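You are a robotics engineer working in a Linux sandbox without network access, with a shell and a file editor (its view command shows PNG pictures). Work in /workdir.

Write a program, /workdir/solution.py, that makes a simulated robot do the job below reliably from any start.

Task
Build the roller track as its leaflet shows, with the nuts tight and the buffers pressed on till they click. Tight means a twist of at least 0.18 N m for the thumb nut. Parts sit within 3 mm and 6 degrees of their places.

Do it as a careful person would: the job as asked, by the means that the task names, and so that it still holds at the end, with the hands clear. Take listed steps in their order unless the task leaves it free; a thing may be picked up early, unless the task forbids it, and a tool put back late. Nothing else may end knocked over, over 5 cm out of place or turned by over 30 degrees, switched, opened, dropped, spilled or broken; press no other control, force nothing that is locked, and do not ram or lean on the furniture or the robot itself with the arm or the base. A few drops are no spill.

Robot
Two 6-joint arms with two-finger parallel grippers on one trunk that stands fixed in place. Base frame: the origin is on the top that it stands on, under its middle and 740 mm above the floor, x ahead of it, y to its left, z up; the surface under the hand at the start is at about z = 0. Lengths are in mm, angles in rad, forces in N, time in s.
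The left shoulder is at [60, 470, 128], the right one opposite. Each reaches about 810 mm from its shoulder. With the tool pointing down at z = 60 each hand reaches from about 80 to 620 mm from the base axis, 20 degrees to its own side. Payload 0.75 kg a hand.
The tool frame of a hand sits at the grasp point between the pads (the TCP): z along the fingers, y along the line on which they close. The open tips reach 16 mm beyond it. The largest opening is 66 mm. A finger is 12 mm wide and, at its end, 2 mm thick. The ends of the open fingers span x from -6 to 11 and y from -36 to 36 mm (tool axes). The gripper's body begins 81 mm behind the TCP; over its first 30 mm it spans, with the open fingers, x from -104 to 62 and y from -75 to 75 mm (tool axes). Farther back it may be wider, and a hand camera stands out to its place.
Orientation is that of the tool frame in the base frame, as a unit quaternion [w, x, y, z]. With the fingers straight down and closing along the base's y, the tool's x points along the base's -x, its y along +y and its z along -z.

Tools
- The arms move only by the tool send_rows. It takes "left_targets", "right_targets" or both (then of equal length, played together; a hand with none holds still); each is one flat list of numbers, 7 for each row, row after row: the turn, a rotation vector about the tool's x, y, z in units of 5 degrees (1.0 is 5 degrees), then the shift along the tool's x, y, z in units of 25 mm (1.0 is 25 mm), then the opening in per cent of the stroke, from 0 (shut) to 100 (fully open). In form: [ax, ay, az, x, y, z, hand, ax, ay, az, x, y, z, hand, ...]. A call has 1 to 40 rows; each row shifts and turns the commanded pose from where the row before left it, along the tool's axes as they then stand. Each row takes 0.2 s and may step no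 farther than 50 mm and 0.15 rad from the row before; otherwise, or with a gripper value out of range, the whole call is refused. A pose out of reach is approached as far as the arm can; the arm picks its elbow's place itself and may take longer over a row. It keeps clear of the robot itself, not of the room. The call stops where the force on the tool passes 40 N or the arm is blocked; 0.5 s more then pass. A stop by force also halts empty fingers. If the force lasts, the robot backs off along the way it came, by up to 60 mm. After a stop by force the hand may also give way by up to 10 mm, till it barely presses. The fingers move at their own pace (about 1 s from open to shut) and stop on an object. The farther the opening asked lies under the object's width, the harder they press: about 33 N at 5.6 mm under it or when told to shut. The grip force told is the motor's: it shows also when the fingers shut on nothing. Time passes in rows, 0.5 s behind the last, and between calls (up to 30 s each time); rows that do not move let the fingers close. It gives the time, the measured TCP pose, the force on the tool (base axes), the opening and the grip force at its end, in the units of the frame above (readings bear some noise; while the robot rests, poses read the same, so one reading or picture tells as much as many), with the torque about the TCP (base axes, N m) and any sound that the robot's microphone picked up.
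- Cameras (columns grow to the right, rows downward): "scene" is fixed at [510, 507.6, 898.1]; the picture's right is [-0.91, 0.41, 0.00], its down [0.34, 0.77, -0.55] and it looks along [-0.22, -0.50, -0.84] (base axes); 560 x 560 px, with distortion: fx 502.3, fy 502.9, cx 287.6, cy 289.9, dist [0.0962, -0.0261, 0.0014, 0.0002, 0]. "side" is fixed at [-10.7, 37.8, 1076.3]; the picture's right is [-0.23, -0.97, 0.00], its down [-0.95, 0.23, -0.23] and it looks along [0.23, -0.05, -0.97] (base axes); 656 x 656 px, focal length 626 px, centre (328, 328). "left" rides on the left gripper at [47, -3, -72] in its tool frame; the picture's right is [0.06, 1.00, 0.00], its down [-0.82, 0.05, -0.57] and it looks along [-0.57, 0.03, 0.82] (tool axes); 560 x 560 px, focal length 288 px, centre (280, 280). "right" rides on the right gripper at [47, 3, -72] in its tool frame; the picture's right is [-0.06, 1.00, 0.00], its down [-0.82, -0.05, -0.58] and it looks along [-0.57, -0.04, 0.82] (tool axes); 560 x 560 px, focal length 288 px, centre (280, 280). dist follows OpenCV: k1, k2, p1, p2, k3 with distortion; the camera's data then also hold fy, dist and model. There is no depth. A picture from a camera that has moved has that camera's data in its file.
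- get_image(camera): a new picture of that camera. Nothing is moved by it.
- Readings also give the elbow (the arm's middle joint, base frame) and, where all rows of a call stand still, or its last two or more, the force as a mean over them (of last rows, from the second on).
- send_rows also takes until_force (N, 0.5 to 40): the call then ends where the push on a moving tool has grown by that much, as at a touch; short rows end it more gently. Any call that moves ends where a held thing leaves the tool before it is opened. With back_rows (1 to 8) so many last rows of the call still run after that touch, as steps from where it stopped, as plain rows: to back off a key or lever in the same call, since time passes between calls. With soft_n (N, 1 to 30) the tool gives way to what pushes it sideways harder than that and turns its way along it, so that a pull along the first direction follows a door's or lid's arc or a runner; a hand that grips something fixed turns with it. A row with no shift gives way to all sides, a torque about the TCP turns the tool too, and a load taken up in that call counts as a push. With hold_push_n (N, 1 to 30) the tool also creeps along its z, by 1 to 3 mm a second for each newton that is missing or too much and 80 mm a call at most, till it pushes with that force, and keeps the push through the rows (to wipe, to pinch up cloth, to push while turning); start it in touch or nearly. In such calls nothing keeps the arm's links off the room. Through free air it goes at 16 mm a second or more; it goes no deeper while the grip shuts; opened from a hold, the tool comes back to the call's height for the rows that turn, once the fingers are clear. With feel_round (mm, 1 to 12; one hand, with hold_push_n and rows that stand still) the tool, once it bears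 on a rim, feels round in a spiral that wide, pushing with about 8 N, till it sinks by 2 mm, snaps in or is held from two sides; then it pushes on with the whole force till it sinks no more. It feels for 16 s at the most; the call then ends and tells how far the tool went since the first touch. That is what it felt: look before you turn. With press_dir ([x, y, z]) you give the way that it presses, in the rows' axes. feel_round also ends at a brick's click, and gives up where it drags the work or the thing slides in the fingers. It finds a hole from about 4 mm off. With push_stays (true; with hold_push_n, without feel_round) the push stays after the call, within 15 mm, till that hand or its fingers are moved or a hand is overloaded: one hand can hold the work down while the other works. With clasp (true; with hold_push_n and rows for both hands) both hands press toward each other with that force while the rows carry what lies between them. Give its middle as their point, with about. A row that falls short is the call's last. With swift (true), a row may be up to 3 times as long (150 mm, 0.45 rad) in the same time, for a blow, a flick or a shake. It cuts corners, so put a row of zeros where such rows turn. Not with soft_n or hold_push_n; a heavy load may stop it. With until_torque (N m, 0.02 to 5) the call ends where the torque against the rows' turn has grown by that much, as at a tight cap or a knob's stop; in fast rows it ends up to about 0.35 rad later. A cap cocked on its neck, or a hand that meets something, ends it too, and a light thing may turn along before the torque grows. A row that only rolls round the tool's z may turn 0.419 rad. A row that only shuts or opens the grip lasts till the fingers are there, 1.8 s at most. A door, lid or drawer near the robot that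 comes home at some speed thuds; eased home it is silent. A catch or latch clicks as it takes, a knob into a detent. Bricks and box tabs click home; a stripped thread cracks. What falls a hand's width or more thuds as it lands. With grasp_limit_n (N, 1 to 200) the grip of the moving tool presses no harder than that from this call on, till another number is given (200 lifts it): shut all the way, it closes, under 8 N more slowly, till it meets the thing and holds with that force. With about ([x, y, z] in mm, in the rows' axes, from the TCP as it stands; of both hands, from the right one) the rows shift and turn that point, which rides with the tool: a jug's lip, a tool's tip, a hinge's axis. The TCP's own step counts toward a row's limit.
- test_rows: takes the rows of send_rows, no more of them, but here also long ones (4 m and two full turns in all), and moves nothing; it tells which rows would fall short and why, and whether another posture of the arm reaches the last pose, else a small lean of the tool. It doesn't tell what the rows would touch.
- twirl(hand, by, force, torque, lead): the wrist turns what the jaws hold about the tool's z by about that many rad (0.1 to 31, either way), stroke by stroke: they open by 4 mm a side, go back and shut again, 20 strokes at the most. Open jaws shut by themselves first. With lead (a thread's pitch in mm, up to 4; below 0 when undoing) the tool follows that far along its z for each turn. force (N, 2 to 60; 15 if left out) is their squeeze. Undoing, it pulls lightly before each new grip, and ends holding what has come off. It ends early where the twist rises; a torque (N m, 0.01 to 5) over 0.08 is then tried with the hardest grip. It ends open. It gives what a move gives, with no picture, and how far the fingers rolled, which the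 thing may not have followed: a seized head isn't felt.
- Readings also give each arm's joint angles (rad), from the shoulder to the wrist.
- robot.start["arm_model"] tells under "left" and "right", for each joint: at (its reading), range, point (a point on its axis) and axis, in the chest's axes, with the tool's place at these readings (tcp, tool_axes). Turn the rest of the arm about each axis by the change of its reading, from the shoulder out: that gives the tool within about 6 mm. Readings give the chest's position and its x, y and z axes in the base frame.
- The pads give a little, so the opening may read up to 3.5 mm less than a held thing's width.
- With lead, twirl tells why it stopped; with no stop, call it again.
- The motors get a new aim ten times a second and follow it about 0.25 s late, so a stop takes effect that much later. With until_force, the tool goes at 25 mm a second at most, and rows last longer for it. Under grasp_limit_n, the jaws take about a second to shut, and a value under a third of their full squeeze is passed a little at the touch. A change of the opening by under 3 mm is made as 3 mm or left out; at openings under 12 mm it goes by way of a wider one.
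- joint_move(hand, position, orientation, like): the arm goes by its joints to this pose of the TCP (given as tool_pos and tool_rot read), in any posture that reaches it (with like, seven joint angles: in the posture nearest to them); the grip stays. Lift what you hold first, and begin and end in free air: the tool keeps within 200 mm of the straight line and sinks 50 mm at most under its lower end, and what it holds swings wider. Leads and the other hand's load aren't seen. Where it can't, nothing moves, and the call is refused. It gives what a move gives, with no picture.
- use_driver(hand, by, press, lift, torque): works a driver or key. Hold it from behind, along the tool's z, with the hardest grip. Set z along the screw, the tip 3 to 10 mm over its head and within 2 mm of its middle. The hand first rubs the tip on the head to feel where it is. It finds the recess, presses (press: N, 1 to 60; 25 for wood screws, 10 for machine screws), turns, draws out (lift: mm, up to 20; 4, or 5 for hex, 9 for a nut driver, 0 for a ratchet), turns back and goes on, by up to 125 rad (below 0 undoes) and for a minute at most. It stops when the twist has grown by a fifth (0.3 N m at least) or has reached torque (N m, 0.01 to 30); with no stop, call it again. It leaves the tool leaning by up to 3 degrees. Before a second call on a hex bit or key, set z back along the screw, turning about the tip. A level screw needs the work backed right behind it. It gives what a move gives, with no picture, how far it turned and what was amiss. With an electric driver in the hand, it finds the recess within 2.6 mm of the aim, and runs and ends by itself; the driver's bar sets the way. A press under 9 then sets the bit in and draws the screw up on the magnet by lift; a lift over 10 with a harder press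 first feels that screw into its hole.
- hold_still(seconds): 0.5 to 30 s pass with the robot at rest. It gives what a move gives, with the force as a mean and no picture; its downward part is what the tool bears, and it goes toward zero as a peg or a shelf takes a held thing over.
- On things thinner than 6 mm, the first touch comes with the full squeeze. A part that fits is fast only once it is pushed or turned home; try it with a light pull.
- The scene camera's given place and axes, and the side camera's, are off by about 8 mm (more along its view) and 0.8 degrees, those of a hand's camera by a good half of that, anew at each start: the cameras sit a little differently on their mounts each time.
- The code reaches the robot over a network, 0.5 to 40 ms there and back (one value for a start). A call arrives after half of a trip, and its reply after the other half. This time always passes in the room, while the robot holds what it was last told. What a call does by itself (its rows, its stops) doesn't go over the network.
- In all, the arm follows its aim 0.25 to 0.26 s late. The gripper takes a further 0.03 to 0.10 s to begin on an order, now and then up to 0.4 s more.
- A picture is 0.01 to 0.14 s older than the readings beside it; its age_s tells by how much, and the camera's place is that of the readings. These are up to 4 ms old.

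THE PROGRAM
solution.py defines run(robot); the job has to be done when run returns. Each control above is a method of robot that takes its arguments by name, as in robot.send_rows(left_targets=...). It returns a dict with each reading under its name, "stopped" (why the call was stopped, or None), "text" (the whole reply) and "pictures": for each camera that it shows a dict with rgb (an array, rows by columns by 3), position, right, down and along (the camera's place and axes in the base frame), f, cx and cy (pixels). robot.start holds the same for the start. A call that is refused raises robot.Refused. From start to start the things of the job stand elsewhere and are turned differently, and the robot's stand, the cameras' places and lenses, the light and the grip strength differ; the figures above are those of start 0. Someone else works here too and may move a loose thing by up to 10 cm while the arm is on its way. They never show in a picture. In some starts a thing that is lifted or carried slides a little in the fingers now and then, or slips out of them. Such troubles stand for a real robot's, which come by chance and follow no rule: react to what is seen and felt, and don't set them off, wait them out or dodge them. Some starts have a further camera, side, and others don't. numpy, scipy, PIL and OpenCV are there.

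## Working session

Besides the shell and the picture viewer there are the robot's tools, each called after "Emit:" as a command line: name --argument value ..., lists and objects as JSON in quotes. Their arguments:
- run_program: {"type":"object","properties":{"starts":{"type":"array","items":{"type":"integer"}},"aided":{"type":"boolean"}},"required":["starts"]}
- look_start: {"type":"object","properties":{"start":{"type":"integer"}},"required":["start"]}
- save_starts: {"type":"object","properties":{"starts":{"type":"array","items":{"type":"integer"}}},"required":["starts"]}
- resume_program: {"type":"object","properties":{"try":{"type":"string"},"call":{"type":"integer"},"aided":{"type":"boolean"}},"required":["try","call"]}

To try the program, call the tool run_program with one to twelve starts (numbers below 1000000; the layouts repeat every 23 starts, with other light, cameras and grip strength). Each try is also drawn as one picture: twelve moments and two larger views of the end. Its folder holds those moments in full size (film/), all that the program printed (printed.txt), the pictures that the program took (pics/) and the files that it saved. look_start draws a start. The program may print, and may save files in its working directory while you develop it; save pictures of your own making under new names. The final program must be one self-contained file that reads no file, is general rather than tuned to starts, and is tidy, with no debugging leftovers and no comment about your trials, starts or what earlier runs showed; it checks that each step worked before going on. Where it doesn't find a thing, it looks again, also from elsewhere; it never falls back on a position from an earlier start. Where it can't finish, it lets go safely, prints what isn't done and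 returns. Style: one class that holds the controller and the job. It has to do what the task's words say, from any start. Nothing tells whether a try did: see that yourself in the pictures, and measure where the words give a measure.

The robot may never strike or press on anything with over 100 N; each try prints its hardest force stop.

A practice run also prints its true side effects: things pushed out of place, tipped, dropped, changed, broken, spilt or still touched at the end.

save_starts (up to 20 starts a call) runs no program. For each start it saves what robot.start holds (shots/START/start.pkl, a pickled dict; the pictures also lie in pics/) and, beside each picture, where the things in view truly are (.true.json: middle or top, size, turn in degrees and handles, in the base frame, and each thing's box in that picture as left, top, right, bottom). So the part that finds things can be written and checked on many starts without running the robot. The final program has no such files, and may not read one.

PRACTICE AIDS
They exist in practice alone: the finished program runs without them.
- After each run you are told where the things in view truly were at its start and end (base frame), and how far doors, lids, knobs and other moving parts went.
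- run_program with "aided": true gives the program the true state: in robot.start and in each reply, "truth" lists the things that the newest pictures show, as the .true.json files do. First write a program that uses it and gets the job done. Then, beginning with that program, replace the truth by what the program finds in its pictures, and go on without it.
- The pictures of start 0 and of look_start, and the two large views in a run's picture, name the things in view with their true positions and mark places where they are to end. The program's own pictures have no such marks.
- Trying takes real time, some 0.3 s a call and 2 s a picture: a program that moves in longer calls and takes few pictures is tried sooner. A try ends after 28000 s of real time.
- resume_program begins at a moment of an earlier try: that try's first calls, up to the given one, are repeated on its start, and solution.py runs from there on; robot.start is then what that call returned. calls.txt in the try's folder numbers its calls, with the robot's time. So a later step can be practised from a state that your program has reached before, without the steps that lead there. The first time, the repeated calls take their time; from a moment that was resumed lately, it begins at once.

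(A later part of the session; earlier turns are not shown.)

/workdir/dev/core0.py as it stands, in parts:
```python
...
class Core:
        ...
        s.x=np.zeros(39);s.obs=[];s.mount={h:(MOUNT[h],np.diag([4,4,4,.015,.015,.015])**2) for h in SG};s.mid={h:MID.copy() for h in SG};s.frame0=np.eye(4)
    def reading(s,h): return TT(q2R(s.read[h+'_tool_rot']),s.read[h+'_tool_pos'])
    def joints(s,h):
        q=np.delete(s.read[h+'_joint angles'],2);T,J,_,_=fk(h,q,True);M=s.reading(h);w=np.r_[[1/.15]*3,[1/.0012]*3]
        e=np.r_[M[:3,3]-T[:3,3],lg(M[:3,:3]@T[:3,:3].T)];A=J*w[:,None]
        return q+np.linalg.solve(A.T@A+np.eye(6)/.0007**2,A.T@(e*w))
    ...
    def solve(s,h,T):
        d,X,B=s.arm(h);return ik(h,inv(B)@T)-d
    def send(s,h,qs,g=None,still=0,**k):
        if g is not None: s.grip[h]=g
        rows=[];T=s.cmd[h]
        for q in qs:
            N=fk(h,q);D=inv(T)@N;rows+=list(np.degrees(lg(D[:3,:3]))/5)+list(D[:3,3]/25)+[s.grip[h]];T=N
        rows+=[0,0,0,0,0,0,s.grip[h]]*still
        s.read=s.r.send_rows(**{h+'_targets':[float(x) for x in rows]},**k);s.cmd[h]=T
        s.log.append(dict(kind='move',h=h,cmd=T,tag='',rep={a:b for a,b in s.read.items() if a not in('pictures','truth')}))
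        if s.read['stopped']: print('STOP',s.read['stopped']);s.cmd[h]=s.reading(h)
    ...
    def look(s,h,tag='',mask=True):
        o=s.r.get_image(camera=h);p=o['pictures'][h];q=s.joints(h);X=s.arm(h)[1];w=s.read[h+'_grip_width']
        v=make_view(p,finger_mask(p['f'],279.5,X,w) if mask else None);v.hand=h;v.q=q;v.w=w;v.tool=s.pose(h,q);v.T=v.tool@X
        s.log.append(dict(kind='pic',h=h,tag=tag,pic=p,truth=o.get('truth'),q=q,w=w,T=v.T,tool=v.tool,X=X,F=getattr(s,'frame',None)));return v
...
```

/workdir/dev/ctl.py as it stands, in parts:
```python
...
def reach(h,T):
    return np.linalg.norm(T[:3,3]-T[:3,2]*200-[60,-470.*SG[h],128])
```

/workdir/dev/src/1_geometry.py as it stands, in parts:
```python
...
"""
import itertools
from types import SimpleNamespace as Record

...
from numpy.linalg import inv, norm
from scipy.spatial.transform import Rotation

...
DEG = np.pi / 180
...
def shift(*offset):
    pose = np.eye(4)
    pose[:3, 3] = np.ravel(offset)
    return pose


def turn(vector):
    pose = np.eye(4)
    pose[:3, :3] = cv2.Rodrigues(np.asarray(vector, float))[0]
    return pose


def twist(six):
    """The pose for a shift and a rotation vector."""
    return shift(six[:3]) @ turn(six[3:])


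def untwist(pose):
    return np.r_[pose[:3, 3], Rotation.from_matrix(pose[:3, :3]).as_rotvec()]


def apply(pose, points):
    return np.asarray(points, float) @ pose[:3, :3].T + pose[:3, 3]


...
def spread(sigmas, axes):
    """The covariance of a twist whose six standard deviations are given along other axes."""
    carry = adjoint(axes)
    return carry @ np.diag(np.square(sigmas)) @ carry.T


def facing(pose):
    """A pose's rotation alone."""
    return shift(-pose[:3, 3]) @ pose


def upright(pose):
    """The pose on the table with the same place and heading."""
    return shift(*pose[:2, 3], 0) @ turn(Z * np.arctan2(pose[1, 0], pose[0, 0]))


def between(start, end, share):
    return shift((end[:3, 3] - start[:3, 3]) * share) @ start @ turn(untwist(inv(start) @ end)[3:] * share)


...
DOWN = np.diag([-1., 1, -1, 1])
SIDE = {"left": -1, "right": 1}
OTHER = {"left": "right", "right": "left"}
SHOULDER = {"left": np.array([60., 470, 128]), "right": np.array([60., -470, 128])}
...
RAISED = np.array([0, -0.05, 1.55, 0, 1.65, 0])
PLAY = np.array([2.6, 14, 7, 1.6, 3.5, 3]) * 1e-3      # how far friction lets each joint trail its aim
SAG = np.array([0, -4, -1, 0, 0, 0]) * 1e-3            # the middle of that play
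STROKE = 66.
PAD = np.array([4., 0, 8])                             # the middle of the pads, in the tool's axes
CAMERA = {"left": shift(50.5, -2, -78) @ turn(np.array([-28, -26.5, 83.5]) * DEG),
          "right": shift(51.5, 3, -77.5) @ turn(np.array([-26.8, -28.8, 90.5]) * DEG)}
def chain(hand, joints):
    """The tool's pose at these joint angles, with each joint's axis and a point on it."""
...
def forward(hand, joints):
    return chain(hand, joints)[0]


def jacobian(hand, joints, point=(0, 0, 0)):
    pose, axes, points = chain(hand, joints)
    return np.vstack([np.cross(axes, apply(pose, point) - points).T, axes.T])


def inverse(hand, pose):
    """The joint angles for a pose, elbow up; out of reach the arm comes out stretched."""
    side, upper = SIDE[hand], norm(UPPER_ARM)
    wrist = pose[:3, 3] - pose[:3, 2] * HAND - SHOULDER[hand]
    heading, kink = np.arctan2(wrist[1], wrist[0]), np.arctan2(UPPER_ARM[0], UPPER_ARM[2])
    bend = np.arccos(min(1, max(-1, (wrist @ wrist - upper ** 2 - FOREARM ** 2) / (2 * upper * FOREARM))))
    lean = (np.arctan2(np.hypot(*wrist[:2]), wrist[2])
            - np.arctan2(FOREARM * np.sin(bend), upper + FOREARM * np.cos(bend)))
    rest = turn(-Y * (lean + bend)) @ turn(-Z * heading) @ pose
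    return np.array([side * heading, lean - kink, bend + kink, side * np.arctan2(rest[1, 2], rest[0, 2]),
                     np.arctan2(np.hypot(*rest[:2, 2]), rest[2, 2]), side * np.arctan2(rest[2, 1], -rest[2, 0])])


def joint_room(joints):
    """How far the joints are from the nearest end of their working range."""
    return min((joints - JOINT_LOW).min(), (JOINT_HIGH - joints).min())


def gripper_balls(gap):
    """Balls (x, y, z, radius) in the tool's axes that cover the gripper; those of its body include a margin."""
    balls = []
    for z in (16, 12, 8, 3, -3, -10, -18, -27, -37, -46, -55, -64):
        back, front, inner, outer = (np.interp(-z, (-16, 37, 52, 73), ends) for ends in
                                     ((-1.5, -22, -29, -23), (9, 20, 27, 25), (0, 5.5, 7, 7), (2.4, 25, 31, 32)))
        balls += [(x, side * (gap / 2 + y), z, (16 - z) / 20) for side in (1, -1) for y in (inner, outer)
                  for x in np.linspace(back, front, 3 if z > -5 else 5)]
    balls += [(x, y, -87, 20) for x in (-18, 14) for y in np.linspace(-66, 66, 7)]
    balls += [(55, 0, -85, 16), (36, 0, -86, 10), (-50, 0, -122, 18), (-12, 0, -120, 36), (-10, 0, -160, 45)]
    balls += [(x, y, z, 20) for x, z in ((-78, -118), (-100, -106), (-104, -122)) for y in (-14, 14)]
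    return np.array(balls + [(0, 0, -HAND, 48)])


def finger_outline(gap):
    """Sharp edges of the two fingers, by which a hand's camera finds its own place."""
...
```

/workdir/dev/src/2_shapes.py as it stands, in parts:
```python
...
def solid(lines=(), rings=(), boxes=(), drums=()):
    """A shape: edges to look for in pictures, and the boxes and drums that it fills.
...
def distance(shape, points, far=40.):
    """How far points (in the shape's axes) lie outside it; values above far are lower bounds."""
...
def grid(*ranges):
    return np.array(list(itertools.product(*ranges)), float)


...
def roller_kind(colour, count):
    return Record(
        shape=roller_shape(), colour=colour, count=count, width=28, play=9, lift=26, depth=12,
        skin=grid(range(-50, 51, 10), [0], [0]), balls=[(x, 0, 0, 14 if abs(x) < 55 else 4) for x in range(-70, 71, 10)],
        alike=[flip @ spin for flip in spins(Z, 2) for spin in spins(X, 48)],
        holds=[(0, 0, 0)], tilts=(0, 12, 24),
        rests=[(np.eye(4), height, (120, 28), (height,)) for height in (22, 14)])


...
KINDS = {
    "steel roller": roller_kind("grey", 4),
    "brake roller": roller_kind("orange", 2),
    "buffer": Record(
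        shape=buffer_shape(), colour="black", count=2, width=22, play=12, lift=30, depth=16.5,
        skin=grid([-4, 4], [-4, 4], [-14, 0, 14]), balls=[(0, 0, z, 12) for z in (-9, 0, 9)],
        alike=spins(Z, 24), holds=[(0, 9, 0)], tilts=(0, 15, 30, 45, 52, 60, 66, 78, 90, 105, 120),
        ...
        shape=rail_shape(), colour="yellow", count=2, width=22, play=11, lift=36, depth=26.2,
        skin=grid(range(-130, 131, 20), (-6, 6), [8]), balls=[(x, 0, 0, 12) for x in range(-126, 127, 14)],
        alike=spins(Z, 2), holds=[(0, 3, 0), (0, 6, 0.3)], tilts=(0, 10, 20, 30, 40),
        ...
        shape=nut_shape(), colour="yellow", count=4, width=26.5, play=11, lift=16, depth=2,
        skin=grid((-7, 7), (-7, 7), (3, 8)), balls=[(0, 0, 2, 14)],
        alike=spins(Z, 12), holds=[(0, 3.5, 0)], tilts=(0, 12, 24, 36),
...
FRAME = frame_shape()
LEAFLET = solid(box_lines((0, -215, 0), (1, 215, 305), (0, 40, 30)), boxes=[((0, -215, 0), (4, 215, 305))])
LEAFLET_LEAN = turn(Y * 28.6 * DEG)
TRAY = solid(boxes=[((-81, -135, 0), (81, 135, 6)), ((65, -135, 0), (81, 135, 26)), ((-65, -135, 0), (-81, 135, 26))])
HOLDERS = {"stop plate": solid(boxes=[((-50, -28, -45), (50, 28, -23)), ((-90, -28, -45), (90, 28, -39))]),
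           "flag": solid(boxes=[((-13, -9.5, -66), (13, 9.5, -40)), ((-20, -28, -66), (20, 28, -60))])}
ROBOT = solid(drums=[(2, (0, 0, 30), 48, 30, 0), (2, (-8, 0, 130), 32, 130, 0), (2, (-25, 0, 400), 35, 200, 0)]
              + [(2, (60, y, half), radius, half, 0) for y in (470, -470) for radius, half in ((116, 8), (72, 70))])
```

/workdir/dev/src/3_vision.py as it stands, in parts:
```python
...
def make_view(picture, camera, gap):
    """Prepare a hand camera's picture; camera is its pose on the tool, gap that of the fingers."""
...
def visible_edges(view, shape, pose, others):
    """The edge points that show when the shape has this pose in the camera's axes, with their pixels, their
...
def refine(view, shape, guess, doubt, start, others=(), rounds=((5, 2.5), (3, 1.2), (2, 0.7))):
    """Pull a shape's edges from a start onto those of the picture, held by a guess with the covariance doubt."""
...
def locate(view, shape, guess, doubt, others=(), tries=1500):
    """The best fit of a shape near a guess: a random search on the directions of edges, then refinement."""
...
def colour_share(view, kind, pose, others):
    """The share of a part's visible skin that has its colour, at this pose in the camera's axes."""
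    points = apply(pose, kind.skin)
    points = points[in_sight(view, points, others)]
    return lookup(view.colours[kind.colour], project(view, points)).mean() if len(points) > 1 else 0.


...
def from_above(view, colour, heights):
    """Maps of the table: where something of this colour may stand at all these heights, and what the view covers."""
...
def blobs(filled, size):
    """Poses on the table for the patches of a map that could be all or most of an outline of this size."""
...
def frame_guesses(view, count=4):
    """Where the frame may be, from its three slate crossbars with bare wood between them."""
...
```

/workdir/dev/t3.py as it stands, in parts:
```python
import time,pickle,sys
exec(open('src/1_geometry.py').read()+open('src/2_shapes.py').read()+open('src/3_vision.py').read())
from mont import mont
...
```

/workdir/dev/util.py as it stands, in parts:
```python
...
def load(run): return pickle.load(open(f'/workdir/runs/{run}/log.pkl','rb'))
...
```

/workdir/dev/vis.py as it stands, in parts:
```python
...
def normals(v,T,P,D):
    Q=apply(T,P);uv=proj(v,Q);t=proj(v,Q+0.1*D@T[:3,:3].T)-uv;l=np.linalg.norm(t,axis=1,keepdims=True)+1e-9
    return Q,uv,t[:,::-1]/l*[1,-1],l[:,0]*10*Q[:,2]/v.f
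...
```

```bash
cd /workdir/dev/src; cat > 4_motion.py <<'E'
# ------------------------------------------------------------------------------------------------------- the job

class TrackBuilder:
    """Drives both arms and does the job. A step that goes wrong raises RuntimeError and is tried anew."""

    def __init__(self, robot):
        self.robot, self.reading = robot, robot.start
        self.arms = {hand: Record(aim=self.joints(hand), slack=np.zeros(6), gap=STROKE, load=None,
                                  mount=CAMERA[hand], mount_doubt=np.diag([4, 4, 4, 0.015, 0.015, 0.015]) ** 2)
                     for hand in SIDE}
        self.errors = np.zeros(39)
        self.frame, self.parts = None, []
        self.fixtures = {"robot": (ROBOT, np.eye(4)),
                         "leaflet": (solid(boxes=[((0, -400, 0), (4, 250, 305))]), shift(500, 0, 0) @ LEAFLET_LEAN),
                         "unseen": (solid(boxes=[((-100, -800, 0), (800, 800, 128))]), np.eye(4))}
        self.adopt(self.errors)

    # ---- where the arms are

    def joints(self, hand):
        """The joint angles as read, made finer with the pose that is read beside them."""
        joints = np.delete(self.reading[hand + "_joint angles"], 2)
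        pose, weights = forward(hand, joints), np.repeat([1 / 0.15, 1 / 0.0012], 3)
        read = Rotation.from_quat(np.roll(self.reading[hand + "_tool_rot"], -1))
        miss = np.r_[self.reading[hand + "_tool_pos"] - pose[:3, 3],
                     (read * Rotation.from_matrix(pose[:3, :3].T)).as_rotvec()]
        effect = jacobian(hand, joints) * weights[:, None]
        return joints + np.linalg.solve(effect.T @ effect + np.eye(6) / 0.0007 ** 2, effect.T @ (miss * weights))

    def model(self, hand, errors):
        """An arm's joint offsets, its camera's pose on the tool and the error of its stand."""
        own, foot = errors[:36].reshape(2, 18)[int(hand == "right")], shift(SHOULDER[hand] - 48 * Z)
        return own[:6], twist(own[6:12]) @ self.arms[hand].mount, foot @ twist(own[12:]) @ inv(foot)

    def adopt(self, errors):
        self.errors = errors
        for hand, arm in self.arms.items():
            arm.offsets, arm.camera, arm.stand = self.model(hand, errors)

    def tool(self, hand, joints=None):
        """Where the tool truly is, now or at these joint readings."""
        arm = self.arms[hand]
        return arm.stand @ forward(hand, (self.joints(hand) if joints is None else joints) + arm.offsets)

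    def posture(self, hand, pose):
        """The joint readings at which the tool truly has this pose."""
        return inverse(hand, inv(self.arms[hand].stand) @ pose) - self.arms[hand].offsets

    def room(self, hand, pose):
        """How far a pose is within reach, as an angle; below zero it is out of reach."""
        joints = self.posture(hand, pose)
        return min(joint_room(joints), joint_room(joints + self.arms[hand].offsets) + 0.05)

    # ---- what is in the way

    def things(self, *without):
        """Shapes and poses of all that stands on the table."""
        lying = [part for part in self.parts if part.hand is None and all(part is not other for other in without)]
        return ([(FRAME, self.frame)] * (self.frame is not None) + list(self.fixtures.values())
                + [(part.kind.shape, self.place(part)) for part in lying]
                + [part.holder for part in self.parts if part.holder])

    def place(self, part):
        if part.hand:
            return self.tool(part.hand) @ part.grip
        return part.pose if part.seat is None else self.frame @ part.seat

    def body(self, hand, joints, gap, load=None):
        """Balls that cover the gripper, the forearm and a load, in the base frame."""
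        balls = gripper_balls(round(gap))
        if load is not None:
            balls = np.r_[balls, np.c_[apply(load.grip, load.kind.balls[:, :3]), load.kind.balls[:, 3]]]
        pose, _, points = chain(hand, joints + self.arms[hand].offsets)
        forearm = np.c_[np.linspace(points[3], points[2], 6)[1:], [42] * 5]
        return np.r_[np.c_[apply(self.arms[hand].stand @ pose, balls[:, :3]), balls[:, 3]], forearm]

    def gauge(self, hand, gap, load=None, without=(), alone=False):
        """A function that tells how far a posture keeps from the table, the things on it and the other arm."""
        things = [(shape, inv(pose)) for shape, pose in self.things(*without)]
        other = self.body(OTHER[hand], self.joints(OTHER[hand]), self.reading[OTHER[hand] + "_grip_width"])

        def clearance(joints):
            balls = self.body(hand, joints, gap, load)
            elbow = chain(hand, joints)[2][2]
            upper_arm = np.c_[np.linspace(SHOULDER[hand], elbow, 6)[:4], [50] * 4]
            gaps = [balls[:, 2]] + [distance(shape, apply(back, balls[:, :3])) for shape, back in things]
            return min((np.min(gaps, 0) - balls[:, 3]).min(), apart(balls[:-5], upper_arm),
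                       np.inf if alone else apart(balls, other))

        return clearance

    # ---- moving

    def call(self, control, **arguments):
        self.reading = getattr(self.robot, control)(**arguments)
        return self.reading["stopped"]

    def send(self, hand, aims, gap=None, rest=0, **options):
        """Aim the joints at these angles, a row for each, then rest for some rows. Tells why it stopped, if it did."""
        arm = self.arms[hand]
        arm.gap = arm.gap if gap is None else min(gap, STROKE)
        aims = [arm.aim, *aims]
        poses = [forward(hand, aim) for aim in aims]
        steps = [untwist(inv(one) @ two) for one, two in zip(poses, poses[1:])] + [np.zeros(6)] * rest
        rows = np.array([[*step[3:] / (5 * DEG), *step[:3] / 25, arm.gap / STROKE * 100] for step in steps])
        for change in np.diff(aims, axis=0):
            arm.slack = np.clip(arm.slack + change / PLAY, -1, 1)
        arm.aim = aims[-1]
        for piece in np.array_split(rows, -(-len(rows) // 40)):
            stopped = self.call("send_rows", **{hand + "_targets": piece.ravel().tolist()}, **options)
            if stopped or "out of reach" in self.reading["text"]:
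                arm.aim, arm.slack = self.joints(hand), np.zeros(6)
                return stopped or "out of reach"
        return None

    def resync(self, hand):
        """Make the robot's aim the pose that it reads, after a control that has moved the aim by itself."""
        try:
            self.call("joint_move", hand=hand, position=self.reading[hand + "_tool_pos"],
                      orientation=self.reading[hand + "_tool_rot"], like=self.reading[hand + "_joint angles"])
        except self.robot.Refused:
            pass
        self.arms[hand].aim, self.arms[hand].slack = self.joints(hand), np.zeros(6)

    def line(self, hand, start, end, step=10.):
        """Postures along the straight way between two poses, without the first."""
        way = untwist(inv(start) @ end)
        count = int(max(norm(way[:3]), 250 * norm(way[3:])) / step) + 1
        return [self.posture(hand, between(start, end, k / count)) for k in range(1, count + 1)]

    def move(self, hand, target, point=PAD, step=15., gap=None, **options):
        """Take a point of the tool precisely to its place at a pose nearby.

        Each joint is led by the lag that friction gives it. Where a stiff joint would have to turn back by a
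        hair, it stays, and the wrist makes up for it.
        """
        arm, now = self.arms[hand], self.joints(hand)
        path = np.array(self.line(hand, self.tool(hand), target, step))
        need = path[-1] - now
        free = (abs(need) > np.where(need * arm.slack > 0.9 * abs(need), 0.001, 0.002 + PLAY / 4)) | (np.arange(6) > 2)
        effect = jacobian(hand, now, point) * np.array([1, 1, 0.3, 60, 60, 60])[:, None]
        extra = -need * ~free
        extra[free] = np.linalg.lstsq(effect[:, free], -effect @ extra, rcond=1e-3)[0]
        way = np.sign(need + extra) * (abs(need + extra) > 0.0007)
        lag = np.clip(arm.aim - now + abs(way) * (way - arm.slack) * PLAY * 0.8,
                      SAG - PLAY - 0.012, SAG + PLAY + 0.012)
        aims = [now, *(path + extra)] + lag
        aims = [*aims[1:-1], 0.25 * aims[-2] + 0.75 * aims[-1], aims[-1]] if abs(need).max() > 0.012 else aims[-1:]
        stopped = self.send(hand, aims, gap, **options)
        if stopped and "until_force" not in options:
            raise RuntimeError(f"the {hand} arm was stopped: {stopped}")
        return apply(target, point) - apply(self.tool(hand), point)

    def route(self, hand, target, gap, load):
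        """Legs of postures that lead to a pose clear of everything, or None."""
        clearance = self.gauge(hand, gap, load)

        def exits(joints):
            pose, ways = self.tool(hand, joints), [[[joints]]]
            raised = np.r_[joints[0], RAISED[1:5], joints[5]]
            for lift in (20, 45, 80, 120):
                for end in (shift(Z * lift) @ pose, pose @ shift(Z * -lift))[:1 + (load is None)]:
                    leg = [joints, *self.line(hand, pose, end)]
                    if min(map(joint_room, leg)) > -0.03:
                        ways.append([leg])
            return ways + [[*way, sweep(way[0][-1], way[0][-1] + share * (raised - way[0][-1]))]
                           for way in ways[:3] for share in (0.3, 0.6, 1)]

        def clear(path, first, last):
            index = 0
            while index < len(path):
                spare = clearance(path[index]) - min(15, first + 2 * index - 2.5, last + 2 * (len(path) - index) - 4.5)
                if spare < 0:
                    return False
                index += 1 + int(spare / 15)
            return True

        start, goal = self.joints(hand), self.posture(hand, target)
        first, last = clearance(start), clearance(goal)
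        outs = [way for way in exits(start) if clear(np.vstack(way), first, np.inf)]
        ins = [way for way in exits(goal) if clear(np.vstack(way), last, np.inf)]
        routes = [[*out, sweep(out[-1][-1], back[-1][-1]), *[leg[::-1] for leg in back[::-1]]]
                  for out in outs for back in ins]
        routes.sort(key=lambda legs: sum(map(len, legs)))
        return next((legs for legs in routes if clear(np.vstack(legs), first, last)), None)

    def travel(self, hand, target, gap=None):
        """Go to a pose by a way that is clear."""
        arm = self.arms[hand]
        width = arm.load.kind.width if arm.load else max(arm.gap, gap or 0)
        legs = self.route(hand, target, width, arm.load)
        if legs is None:
            raise RuntimeError(f"the {hand} arm has no clear way")
        aims = [aim + SAG for leg in legs for aim in paced(hand, leg)]
        stopped = self.send(hand, [legs[0][0] + SAG, *aims], gap)
        if stopped:
            raise RuntimeError(f"the {hand} arm was stopped: {stopped}")

    def park(self, hand):
        resting = np.r_[0.15, RAISED[1:]]
        if abs(self.joints(hand) - resting).max() > 0.1:
            self.travel(hand, self.tool(hand, resting))

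E
cat >> 1_geometry.py <<'E'
def apart(balls, others):
    """The least distance between two sets of balls."""
    return (cdist(balls[:, :3], others[:, :3]) - balls[:, 3:] - others[:, 3]).min()


def sweep(start, end):
    """Postures from one to another, all joints turning evenly, about a centimetre apart."""
    return np.linspace(start, end, int(norm((end - start) * (550, 550, 400, 200, 200, 150)) / 10) + 2)


def paced(hand, postures):
    """The postures of a leg at which rows end: gently at both ends, and within a row's limits."""
    poses = [forward(hand, joints) for joints in postures]
    steps = [untwist(inv(one) @ two) for one, two in zip(poses, poses[1:])]
    rows = np.cumsum([0] + [max(norm(step[:3]) / 40, norm(step[3:]) / 0.135, 1e-6) for step in steps])
    if rows[-1] < 0.01:
        return []
    marks = np.cumsum([0.5] + [1] * int(rows[-1]) + [0.5, 0.2])
    return np.transpose([np.interp(marks / marks[-1] * rows[-1], rows, angles) for angles in np.transpose(postures)])


E
python - <<'E'
import re
s=open('1_geometry.py').read()
s=s.replace("import itertools\n","import functools\nimport itertools\n").replace("from scipy.spatial.transform","from scipy.spatial.distance import cdist\nfrom scipy.spatial.transform").replace("def gripper_balls","@functools.lru_cache(None)\ndef gripper_balls")
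open('1_geometry.py','w').write(s)
s=open('2_shapes.py').read()
s=s.replace("balls=[(x, 0, 0, 14 if abs(x) < 55 else 4) for x in range(-70, 71, 10)],","\n        balls=np.r_[grid(range(-50, 51, 10), [0], [0], [14]), grid((-70, 70), [0], [0], [4])],").replace("[0], [0]), \n","[0], [0]),\n")
s=s.replace("[(0, 0, z, 12) for z in (-9, 0, 9)]","grid([0], [0], (-9, 0, 9), [12])").replace("[(x, 0, 0, 12) for x in range(-126, 127, 14)]","grid(range(-126, 127, 14), [0], [2], [11])").replace("balls=[(0, 0, 2, 14)]","balls=grid([0], [0], [4], [13])")
open('2_shapes.py','w').write(s)
E
cat > 5_finding.py <<'E'
    # ---- calibration

    def look(self, hand, masked=True):
        arm = self.arms[hand]
        picture = self.robot.get_image(camera=hand)["pictures"][hand]
        view = make_view(picture, arm.camera, self.reading[hand + "_grip_width"] if masked else None)
        view.hand, view.joints = hand, self.joints(hand)
        view.pose = self.tool(hand) @ arm.camera
        return view

    def find_mount(self, hand):
        """Find the camera's place on the hand from the fingers' edges at two openings."""
        arm = self.arms[hand]
        pose, doubt = inv(arm.mount), arm.mount_doubt
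        for gap in (STROKE, 30):
            self.send(hand, [], gap, rest=1)
            view, outline = self.look(hand, masked=False), finger_outline(self.reading[hand + "_grip_width"])
            fit = locate(view, outline, pose, doubt, tries=3000)
            fit = refine(view, outline, pose, doubt, fit.pose, rounds=((2, 0.6), (2, 0.5)))
            if fit.score > 0.7:
                pose, doubt = fit.pose, inv(inv(doubt) + 2 * fit.information)
        arm.mount, arm.mount_doubt = inv(pose), doubt + np.diag([0.1, 0.05, 0.15, 5e-4, 5e-4, 5e-4]) ** 2
        self.adopt(self.errors)
        self.send(hand, [], STROKE, rest=1)

    def expect(self, view, frame):
        """The frame's pose in a view by the present errors, and how it changes with each of them."""
        def predict(errors):
            offsets, camera, stand = self.model(view.hand, errors)
            return (inv(stand @ forward(view.hand, view.joints + offsets) @ camera)
                    @ frame @ twist([*errors[36:38], 0, 0, 0, errors[38]]))

        pose = predict(self.errors)
        return pose, np.transpose([untwist(inv(pose) @ predict(self.errors + 1e-4 * one)) / 1e-4 for one in np.eye(39)])

    def adjust(self, views, frame):
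        """Fit both arms' errors and the frame's place to all views of it. Gives their covariance."""
        prior = np.diag(([0.02, 0.015, 0.015, 0.06, 0.025, 0.06] + [1] * 6 + [1.5] * 3 + [0.007] * 3) * 2
                        + [25, 25, 0.1]) ** 2
        prior[6:12, 6:12], prior[24:30, 24:30] = self.arms["left"].mount_doubt, self.arms["right"].mount_doubt
        for settled in (False, False, True):
            information, pull = inv(prior), -inv(prior) @ self.errors
            for view in views:
                pose, effect = self.expect(view, frame)
                miss = untwist(inv(pose) @ view.fit.pose)
                weight = inv(inv(view.fit.information + 1e-6 * np.eye(6)) + spread([0.15] * 3 + [6e-4] * 3, inv(pose)))
                weight /= max(1, settled * miss @ weight @ miss / 15)
                information += effect.T @ weight @ effect
                pull += effect.T @ weight @ miss
            self.adopt(self.errors + np.linalg.solve(information, pull))
        self.frame = frame @ twist([*self.errors[36:38], 0, 0, 0, self.errors[38]])
        return inv(information)

    def vantage(self, hand, point, yaw, pitch, roll, away):
        """A pose from which the camera sees a point, as near to the asked one as the arm reaches safely."""
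        clearance, home = self.gauge(hand, STROKE), SHOULDER[hand] * (1, 1, 0) - point * (1, 1, 0)
        for back, less, rise in sorted(grid(range(0, 300, 15), range(0, 40, 8), range(0, 80, 20)),
                                       key=lambda change: change @ (1, 3, 1.5)):
            pose = turn(Z * yaw * DEG) @ turn(Y * (pitch - less) * DEG) @ turn(X * roll * DEG) @ DOWN
            pose = shift(point + home / norm(home) * back + Z * rise) @ pose @ shift(0.42 * away, 0, -0.9 * away)
            if self.room(hand, pose) > 0.02 and clearance(self.posture(hand, pose)) > 10:
                return pose
        raise RuntimeError(f"the {hand} arm can't get a view")

    def heading(self, hand, point):
        return np.arctan2(*(point - SHOULDER[hand])[1::-1]) / DEG

    def spot_frame(self, view, error):
        """Search a whole view for the frame; error is how far off the camera's pose may be, in mm."""
        fits = []
        for guess in frame_guesses(view):
            pose = inv(view.pose) @ guess
            doubt = spread([8, 8, 0.1, 1e-3, 1e-3, 0.04], np.eye(4)) + spread([error] * 3 + [error / 170] * 3, inv(pose))
            fits.append(locate(view, FRAME, pose, doubt, self.blockers(view, on_frame=guess), tries=3000))
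        return max((fit for fit in fits if fit.score > 0.72 and fit.count > 150), key=lambda fit: fit.score, default=None)

    def find_frame(self, hands, error):
        for hand, point, yaw in itertools.product(hands, ((230, -40), (200, 60), (260, -140)), (0, 40)):
            self.park(OTHER[hand])
            self.travel(hand, self.vantage(hand, np.r_[point, 40], yaw * SIDE[hand], 25, 0, 210), STROKE)
            view = self.look(hand)
            fit = self.spot_frame(view, error)
            if fit:
                return upright(view.pose @ fit.pose)
        raise RuntimeError("the frame can't be found")

    def calibrate(self):
        """Learn each arm's true geometry from eight views of the frame. Gives the views, or None if they disagree."""
        frame = self.find_frame(("right", "left"), 5)
        views, self.errors[36:] = [], 0
        doubt = self.adjust(views, frame)
        for hand in ("right", "left"):
            self.park(OTHER[hand])
            side, middle = SIDE[hand], self.frame[:3, 3] + 40 * Z
            out = self.heading(hand, middle) * side
            for yaw, pitch, roll, away, beyond in (
                    (0, 30, 0, 200, -30), (-20, 5, 15, 130, -40), (10, 20, 25, 130, 40), (out - 60, 20, 10, 150, -70),
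                    (out, 25, 0, 190, 0), (out, 0, 0, 130, -20), (out + 50, 10, -15, 140, -50),
                    (out + 50, 20, 25, 130, 30)):
                self.travel(hand, self.vantage(hand, middle + Y * beyond * side, yaw * side, pitch, roll * side, away))
                self.send(hand, [], rest=1)
                view = self.look(hand)
                pose, effect = self.expect(view, frame)
                fit = locate(view, FRAME, pose, 1.5 * effect @ doubt @ effect.T + np.diag([0.3] * 3 + [1e-3] * 3) ** 2,
                             tries=3000)
                view.fit = refine(view, FRAME, fit.pose, 100 * np.eye(6), fit.pose, rounds=((3, 1), (2, 0.6)))
                if view.fit.score > 0.72:
                    views.append(view)
                    doubt = self.adjust(views, frame)
            if sum(view.hand == hand for view in views) < 6:
                return None
        for view in views:
            view.pose = self.tool(view.hand, view.joints) @ self.arms[view.hand].camera
        return views

    # ---- finding the parts

    def blockers(self, view, without=None, on_frame=None):
        """Shapes that may hide something in a view, posed in the camera's axes: all things, or just the parts that
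        would hide the frame if it had the pose on_frame."""
        parts = [part for part in self.parts if part is not without]
        things = [(part.kind.shape, self.place(part) if on_frame is None or part.seat is None or part.hand
                   else on_frame @ part.seat) for part in parts]
        if on_frame is None:
            things += [(FRAME, self.frame)] + [part.holder for part in self.parts if part.holder]
        return [(shape, inv(view.pose) @ pose) for shape, pose in things]

    def fit_part(self, view, name, pose, sigmas, without=None):
        """Fit a part near a pose that is known to these deviations along and about the base's axes."""
        kind, others = KINDS[name], self.blockers(view, without)
        if name in HOLDERS and not (without and without.holder) and pose[2, 3] < kind.rests[0][1] + 3:
            others.append((HOLDERS[name], inv(view.pose) @ pose))
        fit = locate(view, kind.shape, inv(view.pose) @ pose, spread(sigmas, inv(facing(pose))), others, tries=600)
        fit.good = fit.score > 0.62 and fit.count >= 24 and colour_share(view, kind, fit.pose, others) > 0.7
        fit.range, fit.pose = norm(fit.pose[:3, 3]), view.pose @ fit.pose
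        return fit

    def sightings(self, view, name, without=None):
        """All good fits of a kind of part in a view, leaving out what is known to be something else."""
        kind, fits = KINDS[name], []
        known = [(shape, inv(pose)) for shape, pose in self.things(without) if shape is not TRAY]
        for lying, height, size, heights in kind.rests:
            for spot in blobs(from_above(view, kind.colour, heights)[0], size):
                pose = shift(Z * height) @ spot @ lying
                if (self.on_table(pose[:3, 3])
                        and all(distance(shape, apply(back, pose[None, :3, 3]))[0] > 2 for shape, back in known)):
                    swing = np.clip(3 / size[0], 0.02, 0.1) if size[0] > size[1] else 1e-3
                    fits.append(self.fit_part(view, name, pose, [3, 3, 0.6, 0.004, 0.004, swing], without))
        return [fit for fit in fits if fit.good]

    def on_table(self, point):
        shape, pose = self.fixtures["leaflet"]
        local = apply(inv(pose), point)
        return point[0] > -40 and point[1] < 420 and not (local[0] > -5 and abs(local[1]) < 215 and shape is LEAFLET)

    def find_leaflet(self, views):
        """Fit the leaflet's board, starting from where its white foot meets the table."""
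        fits = []
        for view in views:
            white = from_above(view, "white", (0,))[0] & (MAP[..., 0] > 470) & (MAP[..., 0] < 620)
            white = cv2.morphologyEx(white.astype(np.uint8), cv2.MORPH_OPEN, np.ones((9, 2), np.uint8)) > 0
            white &= abs(MAP[..., 1] + 90) < 300
            rows = np.flatnonzero(white.any(1))
            if len(rows) > 60:
                foot = MAP[rows, white[rows].argmax(1)]
                for y in (foot[:, 1].min() + 215, foot[:, 1].max() - 215):
                    pose = shift(np.percentile(foot[:, 0], 30), y, 0) @ LEAFLET_LEAN
                    fit = locate(view, LEAFLET, inv(view.pose) @ pose,
                                 spread([5, 10, 0.5, 0.003, 0.01, 0.04], inv(facing(pose))), self.blockers(view))
                    fits.append((fit.score * min(fit.count, 80) * (fit.score > 0.6), view.pose @ fit.pose))
        merit, pose = max(fits, key=lambda entry: entry[0], default=(0, None))
        if merit > 25:
            self.fixtures["leaflet"] = LEAFLET, pose

    def glance(self, hand, point, yaw=0):
        """A view from well above of the table round a point."""
        point = np.r_[point[:2], 0]
        self.park(OTHER[hand])
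        self.travel(hand, self.vantage(hand, point, self.heading(hand, point) + yaw, 18, 0, 215), STROKE)
        return self.look(hand)

    def take_stock(self, views):
        """List the parts that these views show. Tells whether they are all there."""
        self.parts = []
        self.fixtures.pop("tray", None)
        unseen = self.fixtures.pop("unseen")
        for name in sorted(KINDS, key=lambda name: -KINDS[name].rests[0][2][0]):
            fits = [fit for view in views for fit in self.sightings(view, name)]
            for _ in range(KINDS[name].count):
                if fits:
                    groups = [[fit for fit in fits if norm(fit.pose[:, 3] - one.pose[:, 3]) < 14] for one in fits]
                    group = max(groups, key=lambda group: sum(fit.score - 0.5 for fit in group))
                    best = max(group, key=lambda fit: fit.score * min(fit.count, 60) ** 0.3 / fit.range ** 0.2)
                    self.parts.append(Record(name=name, kind=KINDS[name], pose=best.pose, seat=None, hand=None, grip=None,
                                             holder=(HOLDERS[name], best.pose) if name in HOLDERS else None, done=False))
                    fits = [fit for fit in fits if distance(KINDS[name].shape,
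                                                            apply(inv(best.pose), fit.pose[None, :3, 3]))[0] > 4]
        racked = [part.pose for part in self.parts if "roller" in part.name and part.pose[2, 3] > 18]
        if racked:
            self.fixtures["tray"] = TRAY, shift(*np.mean(racked, 0)[:2, 3], 0) @ facing(upright(racked[0]))
        self.fixtures["unseen"] = unseen
        return len(self.parts) == sum(kind.count for kind in KINDS.values())

    def survey(self, views):
        """Look over the table till all parts are found, from other sides where some are missing."""
        for yaw in (0, 60, -60):
            for hand, points in (("left", ((440, 70), (420, 290), (240, 270))),
                                 ("right", ((120, -60), (130, -230), (290, -250), (450, -80), (480, -260),
                                            (580, -420), (440, -420), (470, -580), (290, -560), (290, -400)))):
                views += [self.glance(hand, np.array(point), yaw) for point in points]
            self.find_leaflet(views)
            if self.take_stock(views):
                break
        del self.fixtures["unseen"]

E
cat > 9_end.py <<'E'

def run(robot):
    TrackBuilder(robot).build()
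E
cat > 7_job.py <<'E'
    def prepare(self):
        for hand in ("right", "left"):
            self.park(hand)
            self.find_mount(hand)
        views = self.calibrate() or self.calibrate()
        if views is None:
            raise RuntimeError("the arms can't be calibrated")
        self.survey(views)

E
cd ..; cat > mk.sh <<'E'
#!/bin/sh
cat /workdir/dev/src/*.py > /workdir/dev/main.py && python -m py_compile /workdir/dev/main.py
E
chmod +x mk.sh; ./mk.sh
cat > harness.py <<'E'
"""Development wrapper: logs, overlays, checkpoints."""
import pickle,time,os,sys,traceback,glob
import numpy as np, cv2
import main
from main import *
np.set_printoptions(linewidth=200,suppress=True,precision=2)
LOG=open('log.txt','w',buffering=1)
def log(*a): print(*a,file=LOG)
def six(T): return (untwist(T)*[1,1,1,57.3,57.3,57.3]).round(1)
class Proxy:
    def __init__(s,r): s.r=r;s.n=0;s.start=r.start;s.Refused=r.Refused;s.last=None;s.truth=r.start.get('truth');s.t0=time.time()
    def __getattr__(s,name):
        f=getattr(s.r,name)
        def g(**k):
            s.n+=1;o=f(**k)
            if name=='get_image': s.last=o['pictures'][k['camera']];s.truth=o.get('truth')
            else:
                extra=[l for l in o['text'].split('\n') if l and not l.startswith(('left_','right_','time:','chest'))]
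                if extra or o.get('stopped'): log(f'  [{s.n}] {name}',{a:b for a,b in k.items() if 'targets' not in a},'STOPPED' if o.get('stopped') else '',o.get('stopped') or '',extra)
            return o
        return g
def draw(view,items,rgb,k=1):
    im=np.clip(cv2.resize(rgb[:,:,::-1],None,fx=k,fy=k,interpolation=cv2.INTER_CUBIC)*1.3,0,255).astype(np.uint8)
    for j,(s,T,others) in enumerate(items):
        e=visible_edges(view,s,T,others);t=e.normals[:,::-1]*[1,-1]
        for a,b in zip((e.pixels+.5)*k-.5,t): cv2.line(im,tuple(np.rint((a-b*1.2)*16).astype(int)),tuple(np.rint((a+b*1.2)*16).astype(int)),[(0,0,255),(0,255,0),(255,0,255),(255,255,0)][j%4],1,cv2.LINE_AA,4)
    return im
class Dev(TrackBuilder):
    def state(s):
        d={k:v for k,v in s.__dict__.items() if k not in('robot',)};d['reading']={k:v for k,v in s.reading.items() if k not in('pictures','truth')}
        d['fixtures']={k:(next((n for n in('TRAY','LEAFLET','ROBOT') if getattr(main,n) is sh),sh),p) for k,(sh,p) in s.fixtures.items()}
        memo={}
        def light(p):
            if id(p) not in memo: memo[id(p)]=Record(**{**p.__dict__,'kind':None,'holder':p.holder and p.holder[1].tolist()})
            return memo[id(p)]
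        d['parts']=[light(p) for p in s.parts];d['arms']={h:Record(**{**a.__dict__,'load':a.load and light(a.load)}) for h,a in s.arms.items()}
        return d
    def restore(s,d):
        s.__dict__.update(d);s.fixtures={k:(getattr(main,sh) if isinstance(sh,str) else sh,p) for k,(sh,p) in s.fixtures.items()}
        for p in s.parts: p.kind=KINDS[p.name];p.holder=p.holder and (HOLDERS[p.name],np.array(p.holder))
    def checkpoint(s,tag=''):
        os.makedirs('ck',exist_ok=True);pickle.dump(s.state(),open(f'ck/{s.robot.n}.pkl','wb'));log(f'== checkpoint {s.robot.n} t={s.reading["time"]} real={time.time()-s.robot.t0:.0f} cpu={time.process_time():.0f}',tag)
    def look(s,hand,masked=True):
        v=super().look(hand,masked);v.n=s.robot.n;os.makedirs('v',exist_ok=True);p=s.robot.last
        pickle.dump(dict(png=cv2.imencode('.jpg',p['rgb'],[cv2.IMWRITE_JPEG_QUALITY,98,cv2.IMWRITE_JPEG_SAMPLING_FACTOR,cv2.IMWRITE_JPEG_SAMPLING_FACTOR_444])[1],f=p['f'],cx=p['cx'],cy=p['cy'],hand=hand,joints=v.joints,pose=v.pose,gap=s.reading[hand+'_grip_width'] if masked else None,state=s.state(),truth=s.robot.truth),open(f'v/{v.n}.pkl','wb'))
        return v
def load_view(run,n,b=None):
    d=pickle.load(open(f'/workdir/runs/{run}/v/{n}.pkl','rb'));rgb=cv2.imdecode(d['png'],1)
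    own=b is None
    if own: b=Dev.__new__(Dev);b.restore(d['state'])
    v=make_view(dict(rgb=rgb,f=d['f'],cx=d['cx'],cy=d['cy']),b.arms[d['hand']].camera,d['gap']);v.rgb=rgb;v.hand=d['hand'];v.joints=d['joints'];v.n=n;v.truth=d['truth']
    v.pose=b.tool(v.hand,v.joints)@b.arms[v.hand].camera
    return v,b
def load_ck(run,n):
    b=Dev.__new__(Dev);b.restore(pickle.load(open(f'/workdir/runs/{run}/ck/{n}.pkl','rb')));return b
def compare(b,truth):
    out=[]
    for t in truth:
        c=[b.frame[:3,3]+38*Z] if t['name']=='track frame' else [b.place(p)[:3,3] for p in b.parts if p.name in t['name']]
        d=min((x-t['centre'] for x in c),key=norm,default=None);out.append(f"{t['name'].split()[-1]}{d.round(1) if d is not None else None}")
    return ' '.join(out)
E
cat > /workdir/solution.py <<'E'
import sys; sys.path.insert(0,'/workdir/dev')
from harness import *
def run(robot):
    b=Dev(Proxy(robot))
    try: b.prepare();b.checkpoint('prepared');log(len(b.parts),b.errors[:36].reshape(6,6)*100);log(compare(b,robot.start['truth']));log(six(b.fixtures['leaflet'][1]));print(len(b.parts))
    except Exception: log(traceback.format_exc());b.checkpoint('failed');print('failed')
E
cat > t4.py <<'E'
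from harness import *
class Fake:
    class Refused(Exception): pass
    def __init__(s): s.start=pickle.load(open('/workdir/shots/1/start.pkl','rb'))
b=Dev(Proxy(Fake()))
for h in SIDE:
    t=time.time();T=b.tool(h,np.r_[.15,RAISED[1:]]);legs=b.route(h,T,66,None);print(six(T),[len(l) for l in legs],[len(paced(h,l)) for l in legs],time.time()-t)
    t=time.time();T=b.vantage(h,np.array([230,-40,40.]),0,25,0,210);print(six(T),time.time()-t);legs=b.route(h,T,66,None);print([len(l) for l in legs],time.time()-t)
for hand, points in (("left", ((440, 70), (420, 290), (240, 270))),("right", ((120, -60), (130, -230), (290, -250), (450, -80), (480, -260),(580, -420), (440, -420), (470, -580), (290, -560), (290, -400)))):
    for p in points:
        p=np.r_[p,0];t=time.time();T=b.vantage(hand,p,b.heading(hand,p),18,0,215);print(p,T[:3,3].round(),T[:3,2],round(time.time()-t,2))
E
python t4.py
```

```text
Traceback (most recent call last):
  File "/workdir/dev/t4.py", line 7, in <module>
    t=time.time();T=b.tool(h,np.r_[.15,RAISED[1:]]);legs=b.route(h,T,66,None);print(six(T),[len(l) for l in legs],[len(paced(h,l)) for l in legs],time.time()-t)
                                                                                                            ^^^^
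TypeError: 'NoneType' object is not iterable
```

```bash
cd /workdir; ls; ls dev dev/src runs; wc -l dev/src/*
```

```text
dev
pics
runs
shots
solution.py
start0
dev:
__pycache__
an1.py
an2.py
an3.py
an4.py
ba.py
ba0.py
core0.py
ctl.py
fing.pkl
fing0.py
fing1.py
fit1.pkl
fit2.pkl
fit3.pkl
frame0.py
g1.py
g2.py
g3.py
g4.py
g5.py
g6.py
g7.py
g8.py
geo.py
harness.py
kin.py
log.txt
main.py
mk.sh
mont.py
par1.pkl
par2.pkl
src
t1.py
t2.py
t3.py
t4.py
truthlib.py
util.py
vis.py
zoom.py

dev/src:
1_geometry.py
2_shapes.py
3_vision.py
4_motion.py
5_finding.py
7_job.py
9_end.py

runs:
003_start1
004_start0
005_start0
005_start10
005_start5
006_start0
007_start1
  187 dev/src/1_geometry.py
  210 dev/src/2_shapes.py
  206 dev/src/3_vision.py
  203 dev/src/4_motion.py
  215 dev/src/5_finding.py
    9 dev/src/7_job.py
    3 dev/src/9_end.py
 1033 total
```

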